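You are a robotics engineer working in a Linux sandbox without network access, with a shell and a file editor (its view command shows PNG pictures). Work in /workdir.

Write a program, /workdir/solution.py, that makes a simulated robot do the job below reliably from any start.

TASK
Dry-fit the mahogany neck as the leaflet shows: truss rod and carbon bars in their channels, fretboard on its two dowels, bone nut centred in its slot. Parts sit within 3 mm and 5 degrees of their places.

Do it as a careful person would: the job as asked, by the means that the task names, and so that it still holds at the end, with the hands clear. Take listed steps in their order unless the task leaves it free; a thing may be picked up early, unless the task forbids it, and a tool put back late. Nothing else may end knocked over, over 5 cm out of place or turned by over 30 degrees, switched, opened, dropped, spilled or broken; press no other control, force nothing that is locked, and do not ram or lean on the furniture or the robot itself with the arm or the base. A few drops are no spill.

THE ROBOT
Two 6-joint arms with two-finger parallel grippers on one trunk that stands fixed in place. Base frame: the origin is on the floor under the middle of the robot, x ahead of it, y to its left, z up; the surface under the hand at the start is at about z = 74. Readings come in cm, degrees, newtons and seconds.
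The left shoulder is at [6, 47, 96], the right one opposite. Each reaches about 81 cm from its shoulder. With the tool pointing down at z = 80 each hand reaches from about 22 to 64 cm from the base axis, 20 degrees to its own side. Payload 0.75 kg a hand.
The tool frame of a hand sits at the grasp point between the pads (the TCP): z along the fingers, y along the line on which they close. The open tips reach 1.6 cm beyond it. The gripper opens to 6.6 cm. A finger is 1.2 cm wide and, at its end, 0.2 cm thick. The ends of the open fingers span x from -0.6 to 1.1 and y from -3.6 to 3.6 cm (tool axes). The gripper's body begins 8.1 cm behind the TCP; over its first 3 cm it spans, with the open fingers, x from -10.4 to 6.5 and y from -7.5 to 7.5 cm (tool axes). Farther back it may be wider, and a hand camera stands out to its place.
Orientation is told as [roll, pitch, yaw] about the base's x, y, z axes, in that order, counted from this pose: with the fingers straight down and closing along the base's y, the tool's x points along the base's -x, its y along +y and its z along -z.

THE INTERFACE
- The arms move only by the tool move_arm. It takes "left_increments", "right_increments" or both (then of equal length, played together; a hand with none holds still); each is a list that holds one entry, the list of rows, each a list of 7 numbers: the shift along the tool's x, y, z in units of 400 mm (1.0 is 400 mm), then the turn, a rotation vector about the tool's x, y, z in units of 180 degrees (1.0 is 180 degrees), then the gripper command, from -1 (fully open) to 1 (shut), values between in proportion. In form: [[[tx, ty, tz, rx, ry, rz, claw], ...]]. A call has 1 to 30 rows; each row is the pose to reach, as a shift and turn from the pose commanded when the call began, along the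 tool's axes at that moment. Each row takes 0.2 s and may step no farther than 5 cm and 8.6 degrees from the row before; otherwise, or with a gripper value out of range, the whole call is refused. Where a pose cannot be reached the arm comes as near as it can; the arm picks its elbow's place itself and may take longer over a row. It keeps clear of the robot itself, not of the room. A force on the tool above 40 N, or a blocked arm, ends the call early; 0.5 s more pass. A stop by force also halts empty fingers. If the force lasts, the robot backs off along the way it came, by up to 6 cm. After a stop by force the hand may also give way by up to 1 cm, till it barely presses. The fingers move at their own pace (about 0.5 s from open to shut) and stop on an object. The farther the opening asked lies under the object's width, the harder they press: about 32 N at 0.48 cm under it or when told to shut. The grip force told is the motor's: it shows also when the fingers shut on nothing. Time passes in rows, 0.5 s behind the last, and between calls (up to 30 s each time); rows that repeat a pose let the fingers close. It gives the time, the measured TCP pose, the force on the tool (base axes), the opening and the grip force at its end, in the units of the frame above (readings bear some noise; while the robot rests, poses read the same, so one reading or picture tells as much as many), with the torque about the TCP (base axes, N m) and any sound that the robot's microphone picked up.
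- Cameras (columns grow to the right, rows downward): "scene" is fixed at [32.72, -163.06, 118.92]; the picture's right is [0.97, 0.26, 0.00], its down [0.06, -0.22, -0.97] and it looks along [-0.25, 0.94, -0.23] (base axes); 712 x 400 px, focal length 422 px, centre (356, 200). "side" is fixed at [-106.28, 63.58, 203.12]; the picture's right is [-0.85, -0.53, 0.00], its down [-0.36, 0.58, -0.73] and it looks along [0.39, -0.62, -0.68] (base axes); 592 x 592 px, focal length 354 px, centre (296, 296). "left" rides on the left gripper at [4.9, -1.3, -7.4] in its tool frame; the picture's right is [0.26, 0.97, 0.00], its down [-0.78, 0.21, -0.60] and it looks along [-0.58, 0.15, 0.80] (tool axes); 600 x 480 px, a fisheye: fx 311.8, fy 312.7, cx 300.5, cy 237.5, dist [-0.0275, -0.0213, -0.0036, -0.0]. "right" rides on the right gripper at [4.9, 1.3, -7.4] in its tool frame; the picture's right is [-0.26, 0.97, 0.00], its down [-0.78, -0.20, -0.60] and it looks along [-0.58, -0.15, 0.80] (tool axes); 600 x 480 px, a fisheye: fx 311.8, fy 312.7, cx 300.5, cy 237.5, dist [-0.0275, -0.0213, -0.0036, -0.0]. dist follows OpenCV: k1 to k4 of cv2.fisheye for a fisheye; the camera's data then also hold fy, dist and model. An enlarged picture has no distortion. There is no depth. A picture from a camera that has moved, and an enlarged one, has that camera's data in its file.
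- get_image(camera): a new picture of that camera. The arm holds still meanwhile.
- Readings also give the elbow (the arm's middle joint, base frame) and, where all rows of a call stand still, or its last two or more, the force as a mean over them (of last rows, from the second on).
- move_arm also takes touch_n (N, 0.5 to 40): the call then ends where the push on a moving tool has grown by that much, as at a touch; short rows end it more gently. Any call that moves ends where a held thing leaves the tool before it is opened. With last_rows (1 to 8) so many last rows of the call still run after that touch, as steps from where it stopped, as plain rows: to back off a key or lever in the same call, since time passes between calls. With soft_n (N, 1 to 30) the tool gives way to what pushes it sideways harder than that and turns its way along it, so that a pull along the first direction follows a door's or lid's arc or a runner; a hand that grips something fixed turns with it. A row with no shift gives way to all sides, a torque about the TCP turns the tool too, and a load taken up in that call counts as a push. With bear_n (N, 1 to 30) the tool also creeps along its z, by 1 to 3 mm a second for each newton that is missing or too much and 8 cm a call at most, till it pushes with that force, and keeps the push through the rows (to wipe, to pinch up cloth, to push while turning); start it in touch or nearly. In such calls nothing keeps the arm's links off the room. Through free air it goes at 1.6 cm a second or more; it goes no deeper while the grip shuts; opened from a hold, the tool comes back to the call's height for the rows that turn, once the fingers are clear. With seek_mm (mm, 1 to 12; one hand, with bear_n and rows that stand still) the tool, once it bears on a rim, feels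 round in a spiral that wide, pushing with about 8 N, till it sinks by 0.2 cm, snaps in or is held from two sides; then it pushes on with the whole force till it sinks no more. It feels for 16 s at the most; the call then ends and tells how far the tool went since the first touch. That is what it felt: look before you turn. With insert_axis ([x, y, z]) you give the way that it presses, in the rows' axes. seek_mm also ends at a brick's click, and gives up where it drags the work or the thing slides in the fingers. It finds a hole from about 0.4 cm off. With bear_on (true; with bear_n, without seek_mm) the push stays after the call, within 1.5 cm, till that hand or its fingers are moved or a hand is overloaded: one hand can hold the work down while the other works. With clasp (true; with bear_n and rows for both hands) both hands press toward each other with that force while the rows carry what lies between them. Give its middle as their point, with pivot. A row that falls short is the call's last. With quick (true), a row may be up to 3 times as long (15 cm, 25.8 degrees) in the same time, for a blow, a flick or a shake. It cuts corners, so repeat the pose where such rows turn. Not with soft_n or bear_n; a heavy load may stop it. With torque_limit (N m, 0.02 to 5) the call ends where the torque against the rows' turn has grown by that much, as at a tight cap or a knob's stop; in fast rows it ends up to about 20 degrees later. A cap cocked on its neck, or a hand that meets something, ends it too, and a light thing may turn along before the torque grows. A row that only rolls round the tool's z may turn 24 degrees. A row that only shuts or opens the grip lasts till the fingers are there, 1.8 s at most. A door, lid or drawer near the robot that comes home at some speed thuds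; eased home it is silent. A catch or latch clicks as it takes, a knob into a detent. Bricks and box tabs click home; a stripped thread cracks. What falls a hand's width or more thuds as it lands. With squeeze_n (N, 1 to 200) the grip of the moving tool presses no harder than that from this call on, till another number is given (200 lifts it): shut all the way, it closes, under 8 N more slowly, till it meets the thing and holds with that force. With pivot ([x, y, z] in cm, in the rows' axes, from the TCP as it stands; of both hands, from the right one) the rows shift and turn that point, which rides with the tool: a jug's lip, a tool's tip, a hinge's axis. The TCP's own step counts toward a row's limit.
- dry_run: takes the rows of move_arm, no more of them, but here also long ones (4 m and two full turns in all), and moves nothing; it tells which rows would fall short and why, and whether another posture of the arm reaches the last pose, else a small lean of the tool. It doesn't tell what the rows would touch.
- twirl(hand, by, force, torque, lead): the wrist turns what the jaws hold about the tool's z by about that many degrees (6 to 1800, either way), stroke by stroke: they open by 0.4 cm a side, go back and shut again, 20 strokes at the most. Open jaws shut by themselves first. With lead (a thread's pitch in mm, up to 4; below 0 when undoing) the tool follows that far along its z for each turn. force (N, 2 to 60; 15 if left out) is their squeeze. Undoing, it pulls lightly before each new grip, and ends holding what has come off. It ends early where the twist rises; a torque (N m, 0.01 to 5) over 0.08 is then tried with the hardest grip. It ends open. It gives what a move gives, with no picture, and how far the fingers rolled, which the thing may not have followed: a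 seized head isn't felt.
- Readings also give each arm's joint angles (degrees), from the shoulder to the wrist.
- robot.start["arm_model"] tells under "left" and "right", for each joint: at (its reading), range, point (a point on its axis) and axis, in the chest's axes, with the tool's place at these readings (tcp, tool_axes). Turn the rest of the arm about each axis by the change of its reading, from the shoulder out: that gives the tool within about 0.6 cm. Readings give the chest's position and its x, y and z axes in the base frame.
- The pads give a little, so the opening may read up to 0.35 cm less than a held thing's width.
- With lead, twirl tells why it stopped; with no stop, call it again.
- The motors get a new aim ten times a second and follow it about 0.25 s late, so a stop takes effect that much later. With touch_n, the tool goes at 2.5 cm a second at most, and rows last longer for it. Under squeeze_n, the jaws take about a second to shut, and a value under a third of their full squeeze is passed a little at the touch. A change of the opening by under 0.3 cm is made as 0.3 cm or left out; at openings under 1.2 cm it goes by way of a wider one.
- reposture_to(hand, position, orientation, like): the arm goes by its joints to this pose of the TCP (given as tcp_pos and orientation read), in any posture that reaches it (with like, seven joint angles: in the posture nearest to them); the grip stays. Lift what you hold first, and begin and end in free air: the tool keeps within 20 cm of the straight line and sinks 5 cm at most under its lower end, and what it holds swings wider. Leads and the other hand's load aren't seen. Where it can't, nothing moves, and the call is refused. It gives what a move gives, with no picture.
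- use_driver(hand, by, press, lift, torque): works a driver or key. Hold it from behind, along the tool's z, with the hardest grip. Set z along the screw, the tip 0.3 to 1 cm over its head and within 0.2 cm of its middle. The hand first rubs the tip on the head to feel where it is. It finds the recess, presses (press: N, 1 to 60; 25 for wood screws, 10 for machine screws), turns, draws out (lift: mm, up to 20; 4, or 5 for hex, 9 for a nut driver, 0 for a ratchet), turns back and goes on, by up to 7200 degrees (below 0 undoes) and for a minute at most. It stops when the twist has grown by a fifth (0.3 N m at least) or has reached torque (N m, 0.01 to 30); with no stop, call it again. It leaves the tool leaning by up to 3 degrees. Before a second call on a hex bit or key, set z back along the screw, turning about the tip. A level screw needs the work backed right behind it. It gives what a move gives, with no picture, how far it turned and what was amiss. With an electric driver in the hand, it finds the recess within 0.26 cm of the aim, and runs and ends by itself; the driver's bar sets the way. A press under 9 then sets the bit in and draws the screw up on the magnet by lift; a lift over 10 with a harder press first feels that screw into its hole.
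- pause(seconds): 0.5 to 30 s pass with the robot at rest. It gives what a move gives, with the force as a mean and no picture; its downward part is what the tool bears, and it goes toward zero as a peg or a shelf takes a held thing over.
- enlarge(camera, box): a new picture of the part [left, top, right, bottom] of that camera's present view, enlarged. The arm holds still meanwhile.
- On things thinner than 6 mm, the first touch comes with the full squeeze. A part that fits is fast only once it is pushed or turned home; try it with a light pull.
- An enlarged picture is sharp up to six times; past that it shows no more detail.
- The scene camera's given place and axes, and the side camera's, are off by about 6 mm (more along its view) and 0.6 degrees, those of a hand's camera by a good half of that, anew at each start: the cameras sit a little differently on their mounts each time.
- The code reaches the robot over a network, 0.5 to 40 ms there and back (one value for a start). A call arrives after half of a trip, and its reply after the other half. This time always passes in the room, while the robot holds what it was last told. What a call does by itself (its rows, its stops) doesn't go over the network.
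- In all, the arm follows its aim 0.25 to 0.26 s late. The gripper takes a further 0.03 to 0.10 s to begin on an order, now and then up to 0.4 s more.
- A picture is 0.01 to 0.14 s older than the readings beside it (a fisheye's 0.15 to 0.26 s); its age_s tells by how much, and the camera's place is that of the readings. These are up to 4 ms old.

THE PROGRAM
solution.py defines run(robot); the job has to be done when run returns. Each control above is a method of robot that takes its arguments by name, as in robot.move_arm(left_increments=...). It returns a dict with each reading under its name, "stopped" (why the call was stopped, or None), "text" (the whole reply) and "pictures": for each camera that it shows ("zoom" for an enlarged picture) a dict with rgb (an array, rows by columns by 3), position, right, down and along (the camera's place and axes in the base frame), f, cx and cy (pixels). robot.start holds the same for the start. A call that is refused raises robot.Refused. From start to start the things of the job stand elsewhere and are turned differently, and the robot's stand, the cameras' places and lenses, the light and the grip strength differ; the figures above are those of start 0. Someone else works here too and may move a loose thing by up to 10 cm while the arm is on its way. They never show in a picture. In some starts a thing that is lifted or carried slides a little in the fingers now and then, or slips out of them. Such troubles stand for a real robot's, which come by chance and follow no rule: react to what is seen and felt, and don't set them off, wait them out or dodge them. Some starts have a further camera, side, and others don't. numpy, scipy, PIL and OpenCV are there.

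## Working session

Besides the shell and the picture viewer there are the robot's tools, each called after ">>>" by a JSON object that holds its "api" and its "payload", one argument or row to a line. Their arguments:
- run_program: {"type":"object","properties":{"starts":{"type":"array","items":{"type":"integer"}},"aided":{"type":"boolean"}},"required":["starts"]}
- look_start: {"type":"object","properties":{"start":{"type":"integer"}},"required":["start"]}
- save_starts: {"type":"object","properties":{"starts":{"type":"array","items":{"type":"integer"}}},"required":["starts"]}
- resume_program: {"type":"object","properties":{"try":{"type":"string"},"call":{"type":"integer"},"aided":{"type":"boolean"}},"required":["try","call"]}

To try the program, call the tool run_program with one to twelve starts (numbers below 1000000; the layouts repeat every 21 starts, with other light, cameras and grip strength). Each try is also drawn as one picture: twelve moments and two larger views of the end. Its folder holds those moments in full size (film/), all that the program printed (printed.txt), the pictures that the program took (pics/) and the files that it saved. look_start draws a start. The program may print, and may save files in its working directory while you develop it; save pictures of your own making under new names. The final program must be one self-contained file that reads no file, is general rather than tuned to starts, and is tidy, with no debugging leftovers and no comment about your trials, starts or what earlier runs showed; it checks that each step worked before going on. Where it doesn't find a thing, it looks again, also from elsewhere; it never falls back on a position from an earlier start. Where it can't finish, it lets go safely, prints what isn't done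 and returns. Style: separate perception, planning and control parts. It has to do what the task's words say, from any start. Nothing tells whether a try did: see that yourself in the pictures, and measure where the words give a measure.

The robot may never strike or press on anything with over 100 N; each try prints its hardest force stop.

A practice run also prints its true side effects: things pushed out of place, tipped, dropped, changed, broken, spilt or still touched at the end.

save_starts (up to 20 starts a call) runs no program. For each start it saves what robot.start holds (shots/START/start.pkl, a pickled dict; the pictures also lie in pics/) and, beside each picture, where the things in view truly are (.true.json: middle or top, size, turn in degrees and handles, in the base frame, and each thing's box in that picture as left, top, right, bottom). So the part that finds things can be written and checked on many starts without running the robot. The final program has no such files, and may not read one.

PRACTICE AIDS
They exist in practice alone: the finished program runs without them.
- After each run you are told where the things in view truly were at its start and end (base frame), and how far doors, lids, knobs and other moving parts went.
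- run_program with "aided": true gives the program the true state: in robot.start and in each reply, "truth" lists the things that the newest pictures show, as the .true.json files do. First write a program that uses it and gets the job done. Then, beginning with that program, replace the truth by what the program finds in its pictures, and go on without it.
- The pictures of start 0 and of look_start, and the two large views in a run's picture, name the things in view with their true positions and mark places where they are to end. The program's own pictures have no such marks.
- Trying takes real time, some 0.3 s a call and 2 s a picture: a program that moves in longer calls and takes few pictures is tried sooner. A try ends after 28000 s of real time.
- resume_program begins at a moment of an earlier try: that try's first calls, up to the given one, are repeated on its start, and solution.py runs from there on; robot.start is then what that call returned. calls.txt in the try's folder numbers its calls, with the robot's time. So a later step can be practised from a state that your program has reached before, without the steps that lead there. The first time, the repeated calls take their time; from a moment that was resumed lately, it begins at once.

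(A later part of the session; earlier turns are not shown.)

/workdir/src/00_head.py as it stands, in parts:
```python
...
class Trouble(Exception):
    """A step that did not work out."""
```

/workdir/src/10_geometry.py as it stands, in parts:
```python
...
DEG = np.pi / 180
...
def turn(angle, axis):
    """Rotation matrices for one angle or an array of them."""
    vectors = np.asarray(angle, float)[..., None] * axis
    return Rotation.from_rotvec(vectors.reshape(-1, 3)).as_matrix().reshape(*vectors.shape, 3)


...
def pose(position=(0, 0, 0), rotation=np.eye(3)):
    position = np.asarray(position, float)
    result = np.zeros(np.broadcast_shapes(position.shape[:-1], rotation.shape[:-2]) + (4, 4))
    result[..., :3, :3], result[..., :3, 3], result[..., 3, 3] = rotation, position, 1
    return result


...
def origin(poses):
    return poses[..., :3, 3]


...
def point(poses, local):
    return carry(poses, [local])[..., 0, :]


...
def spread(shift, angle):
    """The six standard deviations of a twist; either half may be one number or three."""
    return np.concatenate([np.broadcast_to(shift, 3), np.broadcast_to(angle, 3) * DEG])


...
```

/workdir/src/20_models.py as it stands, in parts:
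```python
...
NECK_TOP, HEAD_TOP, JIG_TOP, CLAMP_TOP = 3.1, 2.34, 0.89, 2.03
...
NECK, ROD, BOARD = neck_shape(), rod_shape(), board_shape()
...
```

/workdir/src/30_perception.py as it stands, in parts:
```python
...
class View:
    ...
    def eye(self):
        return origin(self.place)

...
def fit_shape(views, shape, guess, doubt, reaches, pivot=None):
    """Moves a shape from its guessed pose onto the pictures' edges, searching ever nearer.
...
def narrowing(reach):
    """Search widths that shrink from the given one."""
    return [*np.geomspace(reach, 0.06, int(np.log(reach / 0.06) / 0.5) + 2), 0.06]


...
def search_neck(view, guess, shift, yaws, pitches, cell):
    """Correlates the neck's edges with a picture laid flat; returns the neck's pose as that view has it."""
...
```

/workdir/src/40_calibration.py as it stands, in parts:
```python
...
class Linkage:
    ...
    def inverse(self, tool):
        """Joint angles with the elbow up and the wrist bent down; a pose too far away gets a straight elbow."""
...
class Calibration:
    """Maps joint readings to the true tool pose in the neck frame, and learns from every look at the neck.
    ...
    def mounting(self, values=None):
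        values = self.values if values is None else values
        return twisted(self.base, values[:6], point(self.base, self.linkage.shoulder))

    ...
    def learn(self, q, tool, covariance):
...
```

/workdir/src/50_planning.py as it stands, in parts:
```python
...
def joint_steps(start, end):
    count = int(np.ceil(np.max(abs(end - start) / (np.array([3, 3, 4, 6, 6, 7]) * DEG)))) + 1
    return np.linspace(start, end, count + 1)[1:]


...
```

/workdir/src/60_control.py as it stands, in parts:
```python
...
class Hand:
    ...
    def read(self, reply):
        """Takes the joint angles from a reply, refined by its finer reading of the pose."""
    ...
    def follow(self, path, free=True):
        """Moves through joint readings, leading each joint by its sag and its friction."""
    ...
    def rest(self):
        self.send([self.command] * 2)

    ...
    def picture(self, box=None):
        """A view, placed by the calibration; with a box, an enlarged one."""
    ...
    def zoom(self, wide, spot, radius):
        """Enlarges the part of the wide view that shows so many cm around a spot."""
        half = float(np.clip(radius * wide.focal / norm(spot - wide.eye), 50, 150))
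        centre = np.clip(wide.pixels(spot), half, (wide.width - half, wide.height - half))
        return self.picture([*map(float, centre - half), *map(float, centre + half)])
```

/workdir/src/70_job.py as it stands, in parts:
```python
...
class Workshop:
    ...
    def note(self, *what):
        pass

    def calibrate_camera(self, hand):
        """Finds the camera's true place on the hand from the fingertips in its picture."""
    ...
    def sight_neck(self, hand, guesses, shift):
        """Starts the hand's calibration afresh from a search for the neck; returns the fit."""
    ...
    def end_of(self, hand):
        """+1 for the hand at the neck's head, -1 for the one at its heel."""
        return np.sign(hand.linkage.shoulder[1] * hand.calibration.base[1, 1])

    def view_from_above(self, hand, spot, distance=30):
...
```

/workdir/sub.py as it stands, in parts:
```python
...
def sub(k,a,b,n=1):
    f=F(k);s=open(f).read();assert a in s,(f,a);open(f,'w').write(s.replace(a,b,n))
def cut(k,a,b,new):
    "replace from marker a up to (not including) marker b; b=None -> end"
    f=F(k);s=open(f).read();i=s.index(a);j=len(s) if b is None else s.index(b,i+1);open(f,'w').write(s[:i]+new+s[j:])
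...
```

```bash
cd /workdir && cat src/70_job.py build.py hooks.py dev.py devlib.py sub.py exp/lay.py exp/e10.py
```

```text
# ======================================================================================================
# The job
# ======================================================================================================
class Workshop:
    """The two hands and what is known of the things on the bench."""

    def __init__(self, robot):
        self.hands = [Hand(robot, "right"), Hand(robot, "left")]
        self.parts = []
        self.fixtures = [Solid([(x + z / 4, y, z) for x in (22, 60) for y in (-70, 50) for z in (0, 28)]),
                         box((-30, 30), (-90, -37.5), (0, 6))]

    def other(self, hand):
        return self.hands[hand is self.hands[0]]

    def solids(self, *without):
        parts = [solid.at(part.place) for part in self.parts if part.place is not None and part not in without
                 for solid in part.shape.solids]
        return ([] if NECK in without else NECK.solids) + self.fixtures + parts

    def screen(self, hand, views, *without):
        other = self.other(hand)
        for view in views:
            view.screens = self.solids(*without) + gripper_solids(other.tool, other.opening)

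    def park(self, hand):
        hand.follow(joint_steps(hand.q, home_posture(hand)))

    def go(self, hand, goal):
        other = self.other(hand)
        route = plan_route(hand, goal, self.solids(hand.held), other)
        if route is None and not other.held:
            self.park(other)
            route = plan_route(hand, goal, self.solids(hand.held), other)
        if route is None:
            raise Trouble(f"no way for the {hand.side} hand")
        hand.follow(route)

    def look(self, hand, spots=()):
        """Takes a wide picture and enlargements of (spot, radius), and learns the hand's pose from the neck."""
        wide = hand.picture()
        views = [wide] + [hand.zoom(wide, np.array(spot, float), radius) for spot, radius in spots
                          if unit(spot - wide.eye) @ wide.place[:3, 2] > 0.6]
        self.screen(hand, views, NECK)
        tool, doubt = hand.calibration.tool(wide.q), hand.calibration.doubt(wide.q)
        error = np.sqrt(np.trace(doubt[:3, :3]) + np.trace(doubt[3:, 3:]) * wide.eye[2] ** 2)
        fit = fit_shape(views, NECK, np.eye(4), 4 * doubt, narrowing(0.3), origin(tool))
        if error > 0.45 or fit.quality < 0.6:
            guess = search_neck(wide, np.eye(4), 2 + min(2 * error, 4), np.arange(-4, 4.1, 1), (-3, 0, 3), 0.15)
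            second = fit_shape(views, NECK, guess, 4 * doubt + np.diag(spread(0.5, 1) ** 2), narrowing(0.5), origin(tool))
            fit = max(fit, second, key=lambda fit: fit.quality)
        self.note("look", hand, views, fit, error)
        if fit.quality > 0.55 and fit.count > 120:
            covariance = np.linalg.inv(fit.information + np.diag(spread(3, 6) ** -2))
            hand.calibration.learn(wide.q, inverse(fit.place) @ tool, covariance)
            for view in views:
                hand.put(view)
        return views

    def note(self, *what):
        pass

    def calibrate_camera(self, hand):
        """Finds the camera's true place on the hand from the fingertips in its picture."""
        wide = hand.picture()
        tips = [hand.zoom(wide, point(hand.tool, (0.3, y, 1.0)), 1.7) for y in (-3.3, 3.3)]
        for view in tips:
            view.place, view.fingers = hand.told_mount, []
        fit = fit_shape(tips, Shape([], fingertip_edges(hand.opening)), np.eye(4), spread(0.4, 0.4), narrowing(0.9),
                        origin(hand.told_mount))
        hand.mount = inverse(fit.place) @ hand.told_mount
        return fit.support > 0.8

    def sight_neck(self, hand, guesses, shift):
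        """Starts the hand's calibration afresh from a search for the neck; returns the fit."""
        wide, fits = hand.picture(), []
        for guess in guesses:
            guess = search_neck(wide, guess, shift, np.arange(-15, 15.1, 1.5), (-3, 0, 3), 0.3)
            guess = search_neck(wide, guess, 3, np.arange(-2, 2.1, 0.5), (-2, -1, 0, 1, 2), 0.15)
            fits.append(fit_shape([wide], NECK, guess, spread(1.5, 3), narrowing(0.6), wide.eye))
            if fits[-1].quality > 0.75:
                break
        fit = max(fits, key=lambda fit: fit.support + fit.quality)
        self.note("first", hand, [wide], fit)
        if fit.support > 0.55 and fit.count > 120:
            neck = inverse(hand.calibration.mounting()) @ fit.place
            seen = inverse(fit.place) @ hand.calibration.tool(wide.q)
            level = pose((*origin(neck)[:2], 74), turn(np.arctan2(neck[1, 0], neck[0, 0]), Z))
            hand.calibration = Calibration(hand.linkage, inverse(level))
            hand.calibration.learn(wide.q, seen, np.diag(spread(0.2, 0.4) ** 2))
        return fit

    def find_neck(self, hand):
        """Ties the hand's camera to its fingertips, and the arm to the neck."""
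        side = np.sign(hand.linkage.shoulder[1])
        for x, y, lean in ((38, 12, 8), (42, 20, 15), (32, 4, 0), (38, 28, 10)):
            hand.calibration = Calibration(hand.linkage, np.eye(4))
            tool = pose((x, side * y - 8, 98), turn(np.pi - lean * DEG, Y))
            hand.follow(joint_steps(hand.q, hand.linkage.inverse(tool)))
            hand.rest()
            if not self.calibrate_camera(hand):
                continue
            self.sight_neck(hand, [pose((53, -10, 74), turn(heading, Z)) for heading in (0, np.pi)], 24)
            if not hand.calibration.tools:
                continue
            self.view_from_above(hand, np.array([-2, 14 * self.end_of(hand), NECK_TOP]))
            fit = self.sight_neck(hand, [np.eye(4)], 12)
            if fit.quality > 0.65 and fit.cross_count > 25:
                return
        raise Trouble("the neck was not found")

    def end_of(self, hand):
        """+1 for the hand at the neck's head, -1 for the one at its heel."""
        return np.sign(hand.linkage.shoulder[1] * hand.calibration.base[1, 1])

    def view_from_above(self, hand, spot, distance=30):
        other = self.other(hand)
        options = viewpoints(hand, spot, self.solids(), other, [other.q])
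        if not options:
            raise Trouble(f"the {hand.side} hand has no view of the bench")
        eye, tool, _ = min(options, key=lambda o: o[2] + abs(norm(o[0] - spot) - distance) / 8 - 5 * unit(o[0] - spot)[2])
        self.go(hand, tool)
        hand.rest()

    def survey(self):
        """Pictures of the whole bench, each place from several sides."""
        views = []
        for hand in self.hands:
            self.park(self.other(hand))
            if not hand.calibration.tools:
                self.find_neck(hand)
            for x, y in ((0, 24), (8, 8), (6, -6), (-9, -6), (-13, 10), (-12, 26), (8, 26)):
                spot = np.array([x, y * self.end_of(hand), 0.0])
                self.view_from_above(hand, spot)
                across = hand.tool[:3, 1] * (1, 1, 0)
                views += self.look(hand, [(spot + 8 * across, 12), (spot - 8 * across, 12)])
        return views


def run(robot):
    shop = Workshop(robot)
    shop.survey()
import sys,glob
# build.py            -> final solution.py
# build.py dev [exp]  -> with dev hooks (and an experiment's run())
s='\n\n'.join(open(f).read().rstrip('\n')+'\n' for f in sorted(glob.glob('/workdir/src/*.py')))
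if len(sys.argv)>1:
    s+='\n\n'+open('/workdir/devlib.py').read()+'\n'+open('/workdir/hooks.py').read()
    for f in sys.argv[2:]:s+='\n'+open(f).read()
open('/workdir/solution.py','w').write(s)
import sys,pickle,time,os
sys.stdout=open('out.txt','w',buffering=1)
T0=time.time();os.makedirs('dbg',exist_ok=True);NOTE=[0]
def _note(self,kind,hand,views,fit,*more):
    NOTE[0]+=1;t=tw(twist_between(np.eye(4),fit.place,origin(hand.tool)))
    print(f'[{NOTE[0]:3d} {time.time()-T0:4.0f}s] {kind} {hand.side} sup {fit.support:.2f}/{fit.count} x {fit.cross_support:.2f}/{fit.cross_count} d',t,np.round(more,2),'at',origin(hand.tool).round(0))
Workshop.note=_note
# offline helpers: exec(open('dev.py').read())
import glob,pickle,time,sys,json,os
for _f in sorted(glob.glob('/workdir/src/*.py')):exec(compile(open(_f).read(),_f,'exec'))
exec(open('/workdir/devlib.py').read())
np.set_printoptions(precision=3,suppress=True,linewidth=190)
def dot_at(im,u,col,r=1.2):
    if np.all(abs(u)<5000):cv2.circle(im,tuple(int(v) for v in np.round(u*16)),int(r*16),col,-1,cv2.LINE_AA,4)
def canvas(view):return np.ascontiguousarray(view.picture['rgb'][...,::-1]).copy()
def draw(view,shape,place,im=None,reach=.06):
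    im=canvas(view) if im is None else im
    m=match_edges(view,shape,place,reach)
    if m is None:return im
    ok=m.found&(abs(m.misses(place))<3*np.hypot(.4*m.pixel,.012))
    for u,k in zip(view.pixels(carry(place,m.points)),ok):dot_at(im,u,(0,255,0) if k else(255,0,255),1.3)
    return im
def wire(view,solids,im=None,col=(0,255,255)):
    im=canvas(view) if im is None else im
    for s in solids:
        for u in view.pixels(s.wires(.15)):dot_at(im,u,col,.7)
    return im
def sheet(ims,cols=4,size=400,out='/workdir/v/a.png'):
    o=[]
    for i in ims:
        s=size/max(i.shape[:2]);i=cv2.resize(i,None,fx=s,fy=s,interpolation=cv2.INTER_AREA if s<1 else cv2.INTER_CUBIC);o.append(i)
    h=max(i.shape[0] for i in o);w=max(i.shape[1] for i in o)
    o=[cv2.copyMakeBorder(i,0,h-i.shape[0],0,w-i.shape[1],0) for i in o]
    while len(o)%cols:o.append(o[0]*0)
    cv2.imwrite(out,np.vstack([np.hstack(o[k:k+cols]) for k in range(0,len(o),cols)]))
def label(im,t):
    cv2.putText(im,t,(4,22),0,.7,(0,0,0),4);cv2.putText(im,t,(4,22),0,.7,(0,255,255),1);return im
def tw(t):return np.r_[t[:3],t[3:]/DEG]
def load_survey(d):
    S=pickle.load(open(glob.glob(f'/workdir/runs/{d}*/survey.pkl')[0],'rb'));V=[]
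    for e in S['views']:
        v=View(e['picture']);vars(v).update(e);v.fingers=[Solid(c) for c in e['fingers']];V.append(v)
    return S,V
import glob
def F(k):return glob.glob(f'/workdir/src/{k}*')[0] if k[0].isdigit() else '/workdir/'+k
def sub(k,a,b,n=1):
    f=F(k);s=open(f).read();assert a in s,(f,a);open(f,'w').write(s.replace(a,b,n))
def cut(k,a,b,new):
    "replace from marker a up to (not including) marker b; b=None -> end"
    f=F(k);s=open(f).read();i=s.index(a);j=len(s) if b is None else s.index(b,i+1);open(f,'w').write(s[:i]+new+s[j:])
def add(k,new):open(F(k),'a').write(new)
import json,glob,numpy as np
def truth(s):
    T={}
    for f in glob.glob(f'/workdir/shots/{s}/pics/*.true.json'):
        for t in json.load(open(f))['things']:T[(t['name'],tuple(t['centre']))]=t
    return list(T.values())
if __name__=='__main__':
  for s in range(21):
    T=truth(s);o=f'{s:2d} '
    for n,k in(('mahogany neck','N'),('blue truss rod','rod'),('carbon bar','bar'),('dotted fretboard','FB'),('black dowel','dw'),('bone top nut','nut'),('dowel block','blk')):
        for t in T:
            if t['name']==n:
                c=t['centre'];o+=f"{k}({c[0]:.0f},{c[1]:.0f}"+(f",y{t['yaw']:.0f}" if k in('rod','FB','nut') else '')+(f",t{t['tilt']}" if t['tilt'] else '')+') '
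    print(o)
def run(robot):
    shop=Workshop(robot);V=shop.survey()
    pickle.dump(dict(views=[vars(v)|dict(screens=[],fingers=[f.corners for f in v.fingers]) for v in V],
        cal=[{k:v for k,v in vars(h.calibration).items() if k!='linkage'} for h in shop.hands],mounts=[h.mount for h in shop.hands],
        start={k:v for k,v in robot.start.items()}),open('survey.pkl','wb'))
    for h in shop.hands:print(h.calibration.values[:3],h.calibration.values[3:12]/DEG,h.calibration.values[12:16]/DEG*40,tw(h.calibration.values[16:]))
```

View /workdir/start0/pics/000_right.png

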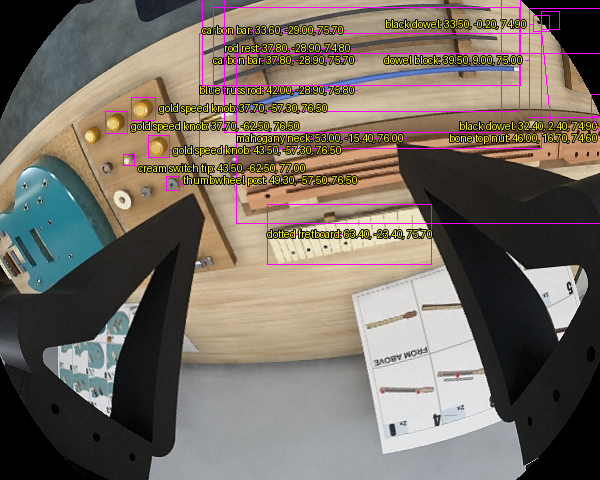

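View /workdir/start0/pics/000_scene.png

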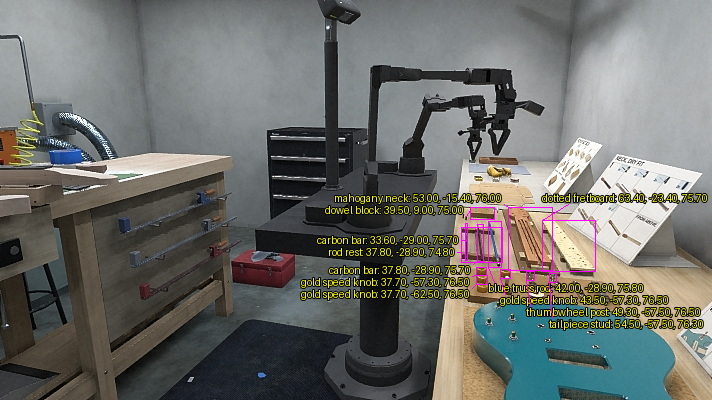

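```bash
cd /workdir && python3 exp/lay.py && ls runs | tail -8 && cat runs/016_start5/out.txt && ls runs/016_start5 runs/016_start5/pics
```

```text
 0 N(53,-15) rod(42,-29,y-89) bar(34,-29) bar(38,-29) FB(63,-23,y-89) dw(34,-0) dw(32,2) nut(46,17,y89) blk(40,9) 
 1 N(53,5) rod(44,-5,y-94) bar(36,-4) bar(40,-4) FB(65,6,y-92) dw(31,27) dw(30,6) nut(60,16,y-104) blk(40,29) 
 2 N(58,-15) rod(48,-20,y-83) bar(40,-22) bar(44,-21) FB(68,-24,y-90) dw(50,11) dw(46,6) nut(42,-19,y109) blk(41,12) 
 3 N(48,-20) rod(38,-27,y-83) bar(29,-28) bar(34,-27) FB(60,-31,y-87) dw(54,-2) dw(41,2) nut(29,13,y49) blk(34,4) 
 4 N(58,-10) rod(48,-21,y-93) bar(39,-21) bar(43,-21) FB(73,-20,y-85) dw(36,2) dw(44,4) nut(36,18,y97) blk(44,14) 
 5 N(58,-15) rod(50,-22,y-93) bar(42,-21) bar(46,-21) FB(70,-22,y-90) dw(37,18) dw(53,6) nut(48,-11,y-96,t26) blk(44,9) 
 6 N(53,5) rod(42,-3,y-91) bar(33,-3) bar(37,-3) FB(64,-2,y-91) dw(45,20) dw(33,19) nut(62,11,y-54) blk(40,29) 
 7 N(63,-15) rod(54,-22,y-86) bar(46,-22) bar(50,-22) FB(75,-29,y-86) dw(48,2) dw(48,-22) nut(47,17,y24) blk(50,9) 
 8 N(53,-15) rod(41,-20,y-89) bar(33,-20) bar(37,-20) FB(66,-17,y-92) dw(59,-4) dw(45,1) nut(32,17,y-66) blk(37,11) 
 9 N(53,-15) rod(42,-25,y-85) bar(34,-26) bar(38,-25) FB(65,-16,y-91) dw(32,14) dw(34,11) nut(37,-5,y-81) blk(40,9) 
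10 N(48,-15) rod(37,-22,y-94) bar(29,-22) bar(33,-22) FB(60,-20,y-91) dw(36,16) dw(42,-8) nut(29,5,y103) blk(34,9) 
11 N(48,-20) rod(41,-27,y-90) bar(32,-27) bar(36,-27) FB(60,-32,y-90) dw(36,14) dw(38,0) nut(27,-10,y-92) blk(33,0) 
12 N(48,-15) rod(38,-22,y-94) bar(30,-22) bar(34,-22) FB(59,-24,y-93) dw(38,3) dw(36,-17) nut(28,-19,y-154) blk(34,9) 
13 N(43,-5) rod(34,-13,y-90) bar(25,-13) bar(29,-13) FB(55,-11,y-90) dw(34,11) dw(36,-6) nut(50,-5,y116) blk(30,19) 
14 N(48,-15) rod(36,-23,y-89) bar(28,-23) bar(32,-23) FB(61,-26,y-82) dw(35,17) dw(29,2) nut(27,-13,y79,t27) blk(34,9) 
15 N(53,-20) rod(43,-26,y-89) bar(35,-27) bar(39,-26) FB(66,-32,y-83) dw(44,10) dw(30,-4) nut(36,-24,y-63) blk(40,4) 
16 N(58,-20) rod(48,-33,y-90) bar(40,-33) bar(44,-33) FB(68,-19,y-89) dw(36,-2) dw(36,1) nut(50,4,y99) blk(44,4) 
17 N(58,-15) rod(48,-24,y-92) bar(40,-23) bar(44,-23) FB(69,-19,y-87) dw(49,19) nut(38,-1,y-157) blk(44,9) 
18 N(53,-15) rod(44,-20,y-87) bar(36,-21) bar(40,-20) FB(64,-29,y-90) dw(45,12) dw(30,8) nut(61,-13,y82,t28) blk(40,9) 
19 N(53,-10) rod(44,-26,y-85) bar(36,-26) bar(40,-26) FB(65,-17,y-94) dw(45,-15) dw(31,-9) nut(35,8,y16) blk(42,8) 
20 N(48,-20) rod(40,-26,y-90) bar(31,-26) bar(36,-26) FB(62,-23,y-90) dw(40,11) dw(26,6) nut(35,14,y170) blk(34,4) 
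012_start1
013_start1
014_start5
015_start5
016_start18
016_start5
016_start6
016_start7
[  1   10s] first right sup 0.90/209 x 0.50/2 d [ 59.773 -10.059  73.181  -1.534   0.659   3.478] [] at [ 38. -20.  98.]
[  2   16s] first right sup 0.93/332 x 0.57/7 d [-0.346 -1.206  0.483  0.666  0.904  0.249] [] at [ -3. -13.  22.]
[  3   24s] first right sup 0.94/313 x 0.83/6 d [60.346 -9.766 73.038 -1.897  1.226  3.188] [] at [ 42. -28.  98.]
[  4   28s] first right sup 0.93/339 x 0.57/7 d [ 0.159 -0.943 -0.018  1.072  0.678  0.605] [] at [ -3. -13.  22.]
[  5   35s] first right sup 0.82/175 x 1.00/1 d [ 59.163 -10.543  73.457  -0.871   0.169   4.144] [] at [ 32. -12.  98.]
[  6   40s] first right sup 0.93/334 x 0.57/7 d [-0.896 -1.461  0.626  0.114  1.334 -0.509] [] at [ -3. -13.  22.]
[  7   46s] first right sup 0.87/191 x 0.67/12 d [ 60.198 -11.221  72.783  -0.582   1.023   3.857] [] at [ 38. -36.  98.]
[  8   50s] first right sup 0.93/338 x 0.57/7 d [ 0.662 -0.914  0.358  0.037  1.113 -0.225] [] at [ -3. -13.  22.]
runs/016_start5:
calls.txt
dbg
film
film.png
out.txt
pics
printed.txt
solution.py

runs/016_start5/pics:
000_left.json
000_left.png
000_right.json
000_right.png
000_scene.json
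000_scene.png
000_side.json
000_side.png
005_right.json
005_right.png
006_zoom.json
006_zoom.png
007_zoom.json
007_zoom.png
008_right.json
008_right.png
012_right.json
012_right.png
016_right.json
016_right.png
017_zoom.json
017_zoom.png
018_zoom.json
018_zoom.png
019_right.json
019_right.png
023_right.json
023_right.png
027_right.json
027_right.png
028_zoom.json
028_zoom.png
029_zoom.json
029_zoom.png
030_right.json
030_right.png
034_right.json
034_right.png
038_right.json
038_right.png
039_zoom.json
039_zoom.png
040_zoom.json
040_zoom.png
041_right.json
041_right.png
045_right.json
045_right.png
```

```bash
cd /workdir && cat > /tmp/p.py <<'EOF'
exec(open('/workdir/sub.py').read())
cut('70','    def sight_neck','    def end_of','''    def sight_neck(self, hand, guesses, shift, closely):
        """Starts the hand's calibration afresh from a search for the neck; returns the fit."""
        wide, fits = hand.picture(), []
        for guess in guesses:
            guess = search_neck(wide, guess, shift, np.arange(-15, 15.1, 1.5), (-3, 0, 3), 0.3)
            guess = search_neck(wide, guess, 3, np.arange(-2, 2.1, 0.5), (-2, -1, 0, 1, 2), 0.15)
            fits.append(fit_shape([wide], NECK, guess, spread(1.5, 3), narrowing(0.6), wide.eye))
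            if fits[-1].quality > 0.75:
                break
        fit = max(fits, key=lambda fit: fit.support + fit.quality)
        if closely:
            spots = [point(fit.place, (0, y, NECK_TOP)) for y in ((13, 26) if self.end_of(hand) > 0 else (-29, -22))]
            views = [wide] + [hand.zoom(wide, spot, 7) for spot in spots]
            fit = fit_shape(views, NECK, fit.place, spread(1.5, 3), narrowing(0.6), wide.eye)
        self.note("first", hand, [wide], fit)
        if fit.support > 0.55 and fit.count > 120:
            neck = inverse(hand.calibration.mounting()) @ fit.place
            seen = inverse(fit.place) @ hand.calibration.tool(wide.q)
            level = pose((*origin(neck)[:2], 74), turn(np.arctan2(neck[1, 0], neck[0, 0]), Z))
            hand.calibration = Calibration(hand.linkage, inverse(level))
            hand.calibration.learn(wide.q, seen, np.diag(spread(0.2, 0.4) ** 2))
        return fit

    def find_neck(self, hand):
        """Ties the hand's camera to its fingertips, and the arm to the neck."""
        side = np.sign(hand.linkage.shoulder[1])
        for x, y, lean in ((38, 12, 8), (42, 20, 15), (32, 4, 0), (38, 28, 10)):
            hand.calibration = Calibration(hand.linkage, np.eye(4))
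            tool = pose((x, side * y - 8, 98), turn(np.pi - lean * DEG, Y))
            hand.follow(joint_steps(hand.q, hand.linkage.inverse(tool)))
            hand.rest()
            if not self.calibrate_camera(hand):
                continue
            self.sight_neck(hand, [pose((53, -10, 74), turn(heading, Z)) for heading in (0, np.pi)], 24, False)
            if not hand.calibration.tools:
                continue
            self.view_from_above(hand, np.array([-2, 21 * self.end_of(hand) - 3, NECK_TOP]))
            fit = self.sight_neck(hand, [np.eye(4)], 12, True)
            if fit.quality > 0.65 and fit.cross_count > 25:
                return
        raise Trouble("the neck was not found")

''')
EOF
python3 /tmp/p.py && python3 build.py dev exp/e10.py
```

```text
(no output)
```

>>> {"api": "run_program", "payload": {
  "starts": [5,6,18,7]
}}

```text
start 5: the program ran to its end; ended at 106 s after 102 calls; force stops 0; side effects: none; picture: runs/017_start5/film.png
truly, at the start (base frame, cm): blue truss rod middle [49.9, -21.6, 75.8], turned -93.0 degrees; carbon bar middle [41.5, -21.2, 75.7], turned -93.0 degrees; carbon bar middle [45.7, -21.4, 75.7], turned -93.0 degrees; dotted fretboard middle [69.5, -21.9, 75.7], turned -90.0 degrees; black dowel middle [37.0, 18.0, 74.9], turned 50.0 degrees; black dowel middle [52.6, 5.7, 74.9], turned 41.0 degrees; bone top nut middle [47.7, -10.7, 75.5], turned -96.0 degrees; dowel block middle [44.5, 9.0, 75.0], turned -90.0 degrees; rod rest middle [45.7, -21.4, 74.8], turned -93.0 degrees; mahogany neck middle [58.0, -15.4, 76.0], turned -90.0 degrees; brown pickup box lid flap middle [54.5, 31.2, 74.1], turned to 0.0 degrees (shut 90.0, open 0.0)
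truly, at the end (base frame, cm): blue truss rod middle [49.9, -21.6, 75.8], turned -93.0 degrees; carbon bar middle [41.5, -21.2, 75.7], turned -93.0 degrees; carbon bar middle [45.7, -21.4, 75.7], turned -93.0 degrees; dotted fretboard middle [69.5, -21.9, 75.7], turned -90.0 degrees; bone top nut middle [47.7, -10.7, 75.5], turned -96.0 degrees; dowel block middle [44.5, 9.0, 75.0], turned -90.0 degrees; brown pickup box lid flap middle [54.5, 31.2, 74.1], turned to 0.0 degrees (shut 90.0, open 0.0); mahogany neck middle [58.0, -15.4, 76.0], turned -90.0 degrees; gold speed knob middle [42.7, -57.3, 76.5], turned 90.0 degrees; brown pickup box lid middle [54.5, 41.1, 74.1], turned to 0.0 degrees (shut 90.0, open 0.0); rod rest middle [45.7, -21.4, 74.8], turned -93.0 degrees; brown pickup box left lid wing middle [65.7, 40.7, 74.1], turned to 0.0 degrees (shut 90.0, open 0.0); brown pickup box right lid wing middle [43.2, 40.7, 74.1], turned to 0.0 degrees (shut 90.0, open 0.0); gold speed knob middle [42.7, -62.5, 76.5], turned 90.0 degrees; gold speed knob middle [48.5, -57.3, 76.5], turned 90.0 degrees; fretboard rest middle [69.5, -21.9, 74.7], turned -90.0 degrees
truly, parts that move: brown pickup box lid flap turns from 90 (shut) to 0 (open) degrees: 0 at the start, 0 to 0 on the way, 0 at the end; brown pickup box right lid wing turns from 90 (shut) to 0 (open) degrees: 0 at the start, 0 to 0 on the way, 0 at the end; brown pickup box right back ear turns from 90 (shut) to 0 (open) degrees: 0 at the start, 0 to 0 on the way, 0 at the end; brown pickup box right side turns from 90 (shut) to 0 (open) degrees: 0 at the start, 0 to 0 on the way, 0 at the end; brown pickup box lid turns from 90 (shut) to 0 (open) degrees: 0 at the start, 0 to 0 on the way, 0 at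 the end; brown pickup box back wall turns from 90 (shut) to 0 (open) degrees: -0 at the start, -0 to -0 on the way, -0 at the end; brown pickup box left lid wing turns from 90 (shut) to 0 (open) degrees: 0 at the start, 0 to 0 on the way, 0 at the end

start 6: the program ran to its end; ended at 88 s after 95 calls; force stops 0; side effects: none; picture: runs/017_start6/film.png
truly, at the start (base frame, cm): blue truss rod middle [41.5, -3.3, 75.8], turned -91.0 degrees; carbon bar middle [33.1, -3.2, 75.7], turned -91.0 degrees; carbon bar middle [37.3, -3.2, 75.7], turned -91.0 degrees; dotted fretboard middle [64.1, -2.0, 75.7], turned -91.0 degrees; black dowel middle [45.4, 20.0, 74.9], turned 20.0 degrees; black dowel middle [32.9, 19.4, 74.9], turned -76.0 degrees; bone top nut middle [62.0, 11.3, 76.6], turned -54.0 degrees; dowel block middle [39.5, 29.0, 75.0], turned -90.0 degrees; rod rest middle [37.3, -3.2, 74.8], turned -91.0 degrees; gold speed knob middle [37.7, -37.3, 76.5], turned 90.0 degrees; mahogany neck middle [53.0, 4.6, 76.0], turned -90.0 degrees; gold speed knob middle [43.5, -37.3, 76.5], turned 90.0 degrees; gold speed knob middle [37.7, -42.5, 76.5], turned 90.0 degrees; cream switch tip middle [43.5, -42.5, 77.0], turned 90.0 degrees; tailpiece stud middle [54.5, -37.5, 76.3], turned 90.0 degrees; brown pickup box lid flap middle [49.5, 51.2, 74.1], turned to 0.0 degrees (shut 90.0, open 0.0)
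truly, at the end (base frame, cm): blue truss rod middle [41.5, -3.3, 75.8], turned -91.0 degrees; carbon bar middle [33.1, -3.2, 75.7], turned -91.0 degrees; carbon bar middle [37.3, -3.2, 75.7], turned -91.0 degrees; dotted fretboard middle [64.1, -2.0, 75.7], turned -91.0 degrees; black dowel middle [45.4, 20.0, 74.9], turned 20.0 degrees; black dowel middle [32.9, 19.4, 74.9], turned -76.0 degrees; bone top nut middle [62.0, 11.3, 76.6], turned -54.0 degrees; gold speed knob middle [37.7, -37.3, 76.5], turned 90.0 degrees; gold speed knob middle [37.7, -42.5, 76.5], turned 90.0 degrees; dowel block middle [39.5, 29.0, 75.0], turned -90.0 degrees; gold speed knob middle [37.7, -47.7, 76.5], turned 90.0 degrees; cream switch tip middle [43.5, -42.5, 77.0], turned 90.0 degrees; gold speed knob middle [43.5, -37.3, 76.5], turned 90.0 degrees; knurled switch nut middle [43.5, -47.7, 76.7], turned 90.0 degrees; brown pickup box lid flap middle [49.5, 51.2, 74.1], turned to 0.0 degrees (shut 90.0, open 0.0); mahogany neck middle [53.0, 4.6, 76.0], turned -90.0 degrees
truly, parts that move: brown pickup box lid flap turns from 90 (shut) to 0 (open) degrees: 0 at the start, 0 to 0 on the way, 0 at the end; brown pickup box right lid wing turns from 90 (shut) to 0 (open) degrees: 0 at the start, 0 to 0 on the way, 0 at the end; brown pickup box lid turns from 90 (shut) to 0 (open) degrees: 0 at the start, 0 to 0 on the way, 0 at the end; brown pickup box right back ear turns from 90 (shut) to 0 (open) degrees: 0 at the start, 0 to 0 on the way, 0 at the end

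start 18: the program ran to its end; ended at 99 s after 101 calls; force stops 0; side effects: none; picture: runs/017_start18/film.png
truly, at the start (base frame, cm): blue truss rod middle [43.8, -20.2, 75.8], turned -87.0 degrees; carbon bar middle [35.5, -20.7, 75.7], turned -87.0 degrees; carbon bar middle [39.7, -20.5, 75.7], turned -87.0 degrees; dotted fretboard middle [63.8, -28.8, 75.7], turned -90.0 degrees; black dowel middle [45.4, 11.9, 74.9], turned 150.0 degrees; black dowel middle [30.0, 7.8, 74.9], turned 160.0 degrees; bone top nut middle [60.7, -12.9, 75.5], turned 82.0 degrees; rod rest middle [39.7, -20.5, 74.8], turned -87.0 degrees; dowel block middle [39.5, 9.0, 75.0], turned -90.0 degrees; mahogany neck middle [53.0, -15.4, 76.0], turned -90.0 degrees; gold speed knob middle [37.7, -57.3, 76.5], turned 90.0 degrees; gold speed knob middle [43.5, -57.3, 76.5], turned 90.0 degrees; fretboard rest middle [63.8, -28.8, 74.7], turned -90.0 degrees; thumbwheel post middle [49.3, -57.5, 76.5], turned 90.0 degrees; gold speed knob middle [37.7, -62.5, 76.5], turned 90.0 degrees; cream switch tip middle [43.5, -62.5, 77.0], turned 90.0 degrees
truly, at the end (base frame, cm): blue truss rod middle [43.8, -20.2, 75.8], turned -87.0 degrees; carbon bar middle [35.5, -20.7, 75.7], turned -87.0 degrees; carbon bar middle [39.7, -20.5, 75.7], turned -87.0 degrees; dotted fretboard middle [63.8, -28.8, 75.7], turned -90.0 degrees; black dowel middle [45.4, 11.9, 74.9], turned 150.0 degrees; black dowel middle [30.0, 7.8, 74.9], turned 160.0 degrees; bone top nut middle [60.7, -12.9, 75.5], turned 82.0 degrees; dowel block middle [39.5, 9.0, 75.0], turned -90.0 degrees; brown pickup box lid flap middle [49.5, 31.2, 74.1], turned to 0.0 degrees (shut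 90.0, open 0.0); gold speed knob middle [37.7, -57.3, 76.5], turned 90.0 degrees; brown pickup box left lid wing middle [60.7, 40.7, 74.1], turned to 0.0 degrees (shut 90.0, open 0.0); gold speed knob middle [43.5, -57.3, 76.5], turned 90.0 degrees; neck leaflet middle [85.0, -6.7, 87.3], turned -97.0 degrees; mahogany neck middle [53.0, -15.4, 76.0], turned -90.0 degrees; brown pickup box lid middle [49.5, 41.0, 74.1], turned to 0.0 degrees (shut 90.0, open 0.0); gold speed knob middle [37.7, -62.5, 76.5], turned 90.0 degrees
truly, parts that move: brown pickup box right lid wing turns from 90 (shut) to 0 (open) degrees: 0 at the start, 0 to 0 on the way, 0 at the end; brown pickup box right back ear turns from 90 (shut) to 0 (open) degrees: 0 at the start, 0 to 0 on the way, 0 at the end; brown pickup box lid turns from 90 (shut) to 0 (open) degrees: 0 at the start, 0 to 0 on the way, 0 at the end; brown pickup box right side turns from 90 (shut) to 0 (open) degrees: 0 at the start, 0 to 0 on the way, 0 at the end; brown pickup box lid flap turns from 90 (shut) to 0 (open) degrees: 0 at the start, 0 to 0 on the way, 0 at the end; brown pickup box back wall turns from 90 (shut) to 0 (open) degrees: -0 at the start, -0 to -0 on the way, -0 at the end; brown pickup box left lid wing turns from 90 (shut) to 0 (open) degrees: 0 at the start, 0 to 0 on the way, 0 at the end

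start 7: the program ran to its end; ended at 109 s after 102 calls; force stops 0; side effects: none; picture: runs/017_start7/film.png
truly, at the start (base frame, cm): blue truss rod middle [54.5, -22.0, 75.8], turned -86.0 degrees; carbon bar middle [46.1, -22.5, 75.7], turned -86.0 degrees; carbon bar middle [50.3, -22.2, 75.7], turned -86.0 degrees; dotted fretboard middle [74.9, -28.6, 75.7], turned -86.0 degrees; black dowel middle [47.6, 2.5, 74.9], turned -54.0 degrees; black dowel middle [48.2, -21.7, 74.9], turned 15.0 degrees; bone top nut middle [47.4, 16.9, 74.6], turned 24.0 degrees; dowel block middle [49.5, 9.0, 75.0], turned -90.0 degrees; rod rest middle [50.3, -22.2, 74.8], turned -86.0 degrees; mahogany neck middle [63.0, -15.4, 76.0], turned -90.0 degrees; gold speed knob middle [47.7, -57.3, 76.5], turned 90.0 degrees; brown pickup box lid flap middle [59.5, 31.2, 74.1], turned to 0.0 degrees (shut 90.0, open 0.0); gold speed knob middle [53.5, -57.3, 76.5], turned 90.0 degrees
truly, at the end (base frame, cm): blue truss rod middle [54.5, -22.0, 75.8], turned -86.0 degrees; carbon bar middle [46.1, -22.5, 75.7], turned -86.0 degrees; carbon bar middle [50.3, -22.2, 75.7], turned -86.0 degrees; dotted fretboard middle [74.9, -28.6, 75.7], turned -86.0 degrees; black dowel middle [47.6, 2.5, 74.9], turned -54.0 degrees; black dowel middle [48.2, -21.7, 74.9], turned 15.0 degrees; bone top nut middle [47.4, 16.9, 74.6], turned 24.0 degrees; dowel block middle [49.5, 9.0, 75.0], turned -90.0 degrees; brown pickup box lid flap middle [59.5, 31.2, 74.1], turned to 0.0 degrees (shut 90.0, open 0.0); brown pickup box lid middle [59.5, 41.1, 74.1], turned to 0.0 degrees (shut 90.0, open 0.0); brown pickup box left lid wing middle [70.7, 40.7, 74.1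], turned to 0.0 degrees (shut 90.0, open 0.0); mahogany neck middle [63.0, -15.4, 76.0], turned -90.0 degrees; brown pickup box right lid wing middle [48.2, 40.7, 74.1], turned to 0.0 degrees (shut 90.0, open 0.0); gold speed knob middle [47.7, -57.3, 76.5], turned 90.0 degrees; neck leaflet middle [91.8, -9.5, 87.3], turned -88.0 degrees; rod rest middle [50.3, -22.2, 74.8], turned -86.0 degrees
truly, parts that move: brown pickup box lid flap turns from 90 (shut) to 0 (open) degrees: 0 at the start, 0 to 0 on the way, 0 at the end; brown pickup box right lid wing turns from 90 (shut) to 0 (open) degrees: 0 at the start, 0 to 0 on the way, 0 at the end; brown pickup box right back ear turns from 90 (shut) to 0 (open) degrees: 0 at the start, 0 to 0 on the way, 0 at the end; brown pickup box right side turns from 90 (shut) to 0 (open) degrees: 0 at the start, 0 to 0 on the way, 0 at the end; brown pickup box lid turns from 90 (shut) to 0 (open) degrees: 0 at the start, 0 to 0 on the way, 0 at the end; brown pickup box back wall turns from 90 (shut) to 0 (open) degrees: -0 at the start, -0 to -0 on the way, -0 at the end; brown pickup box left lid wing turns from 90 (shut) to 0 (open) degrees: 0 at the start, 0 to 0 on the way, 0 at the end
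```

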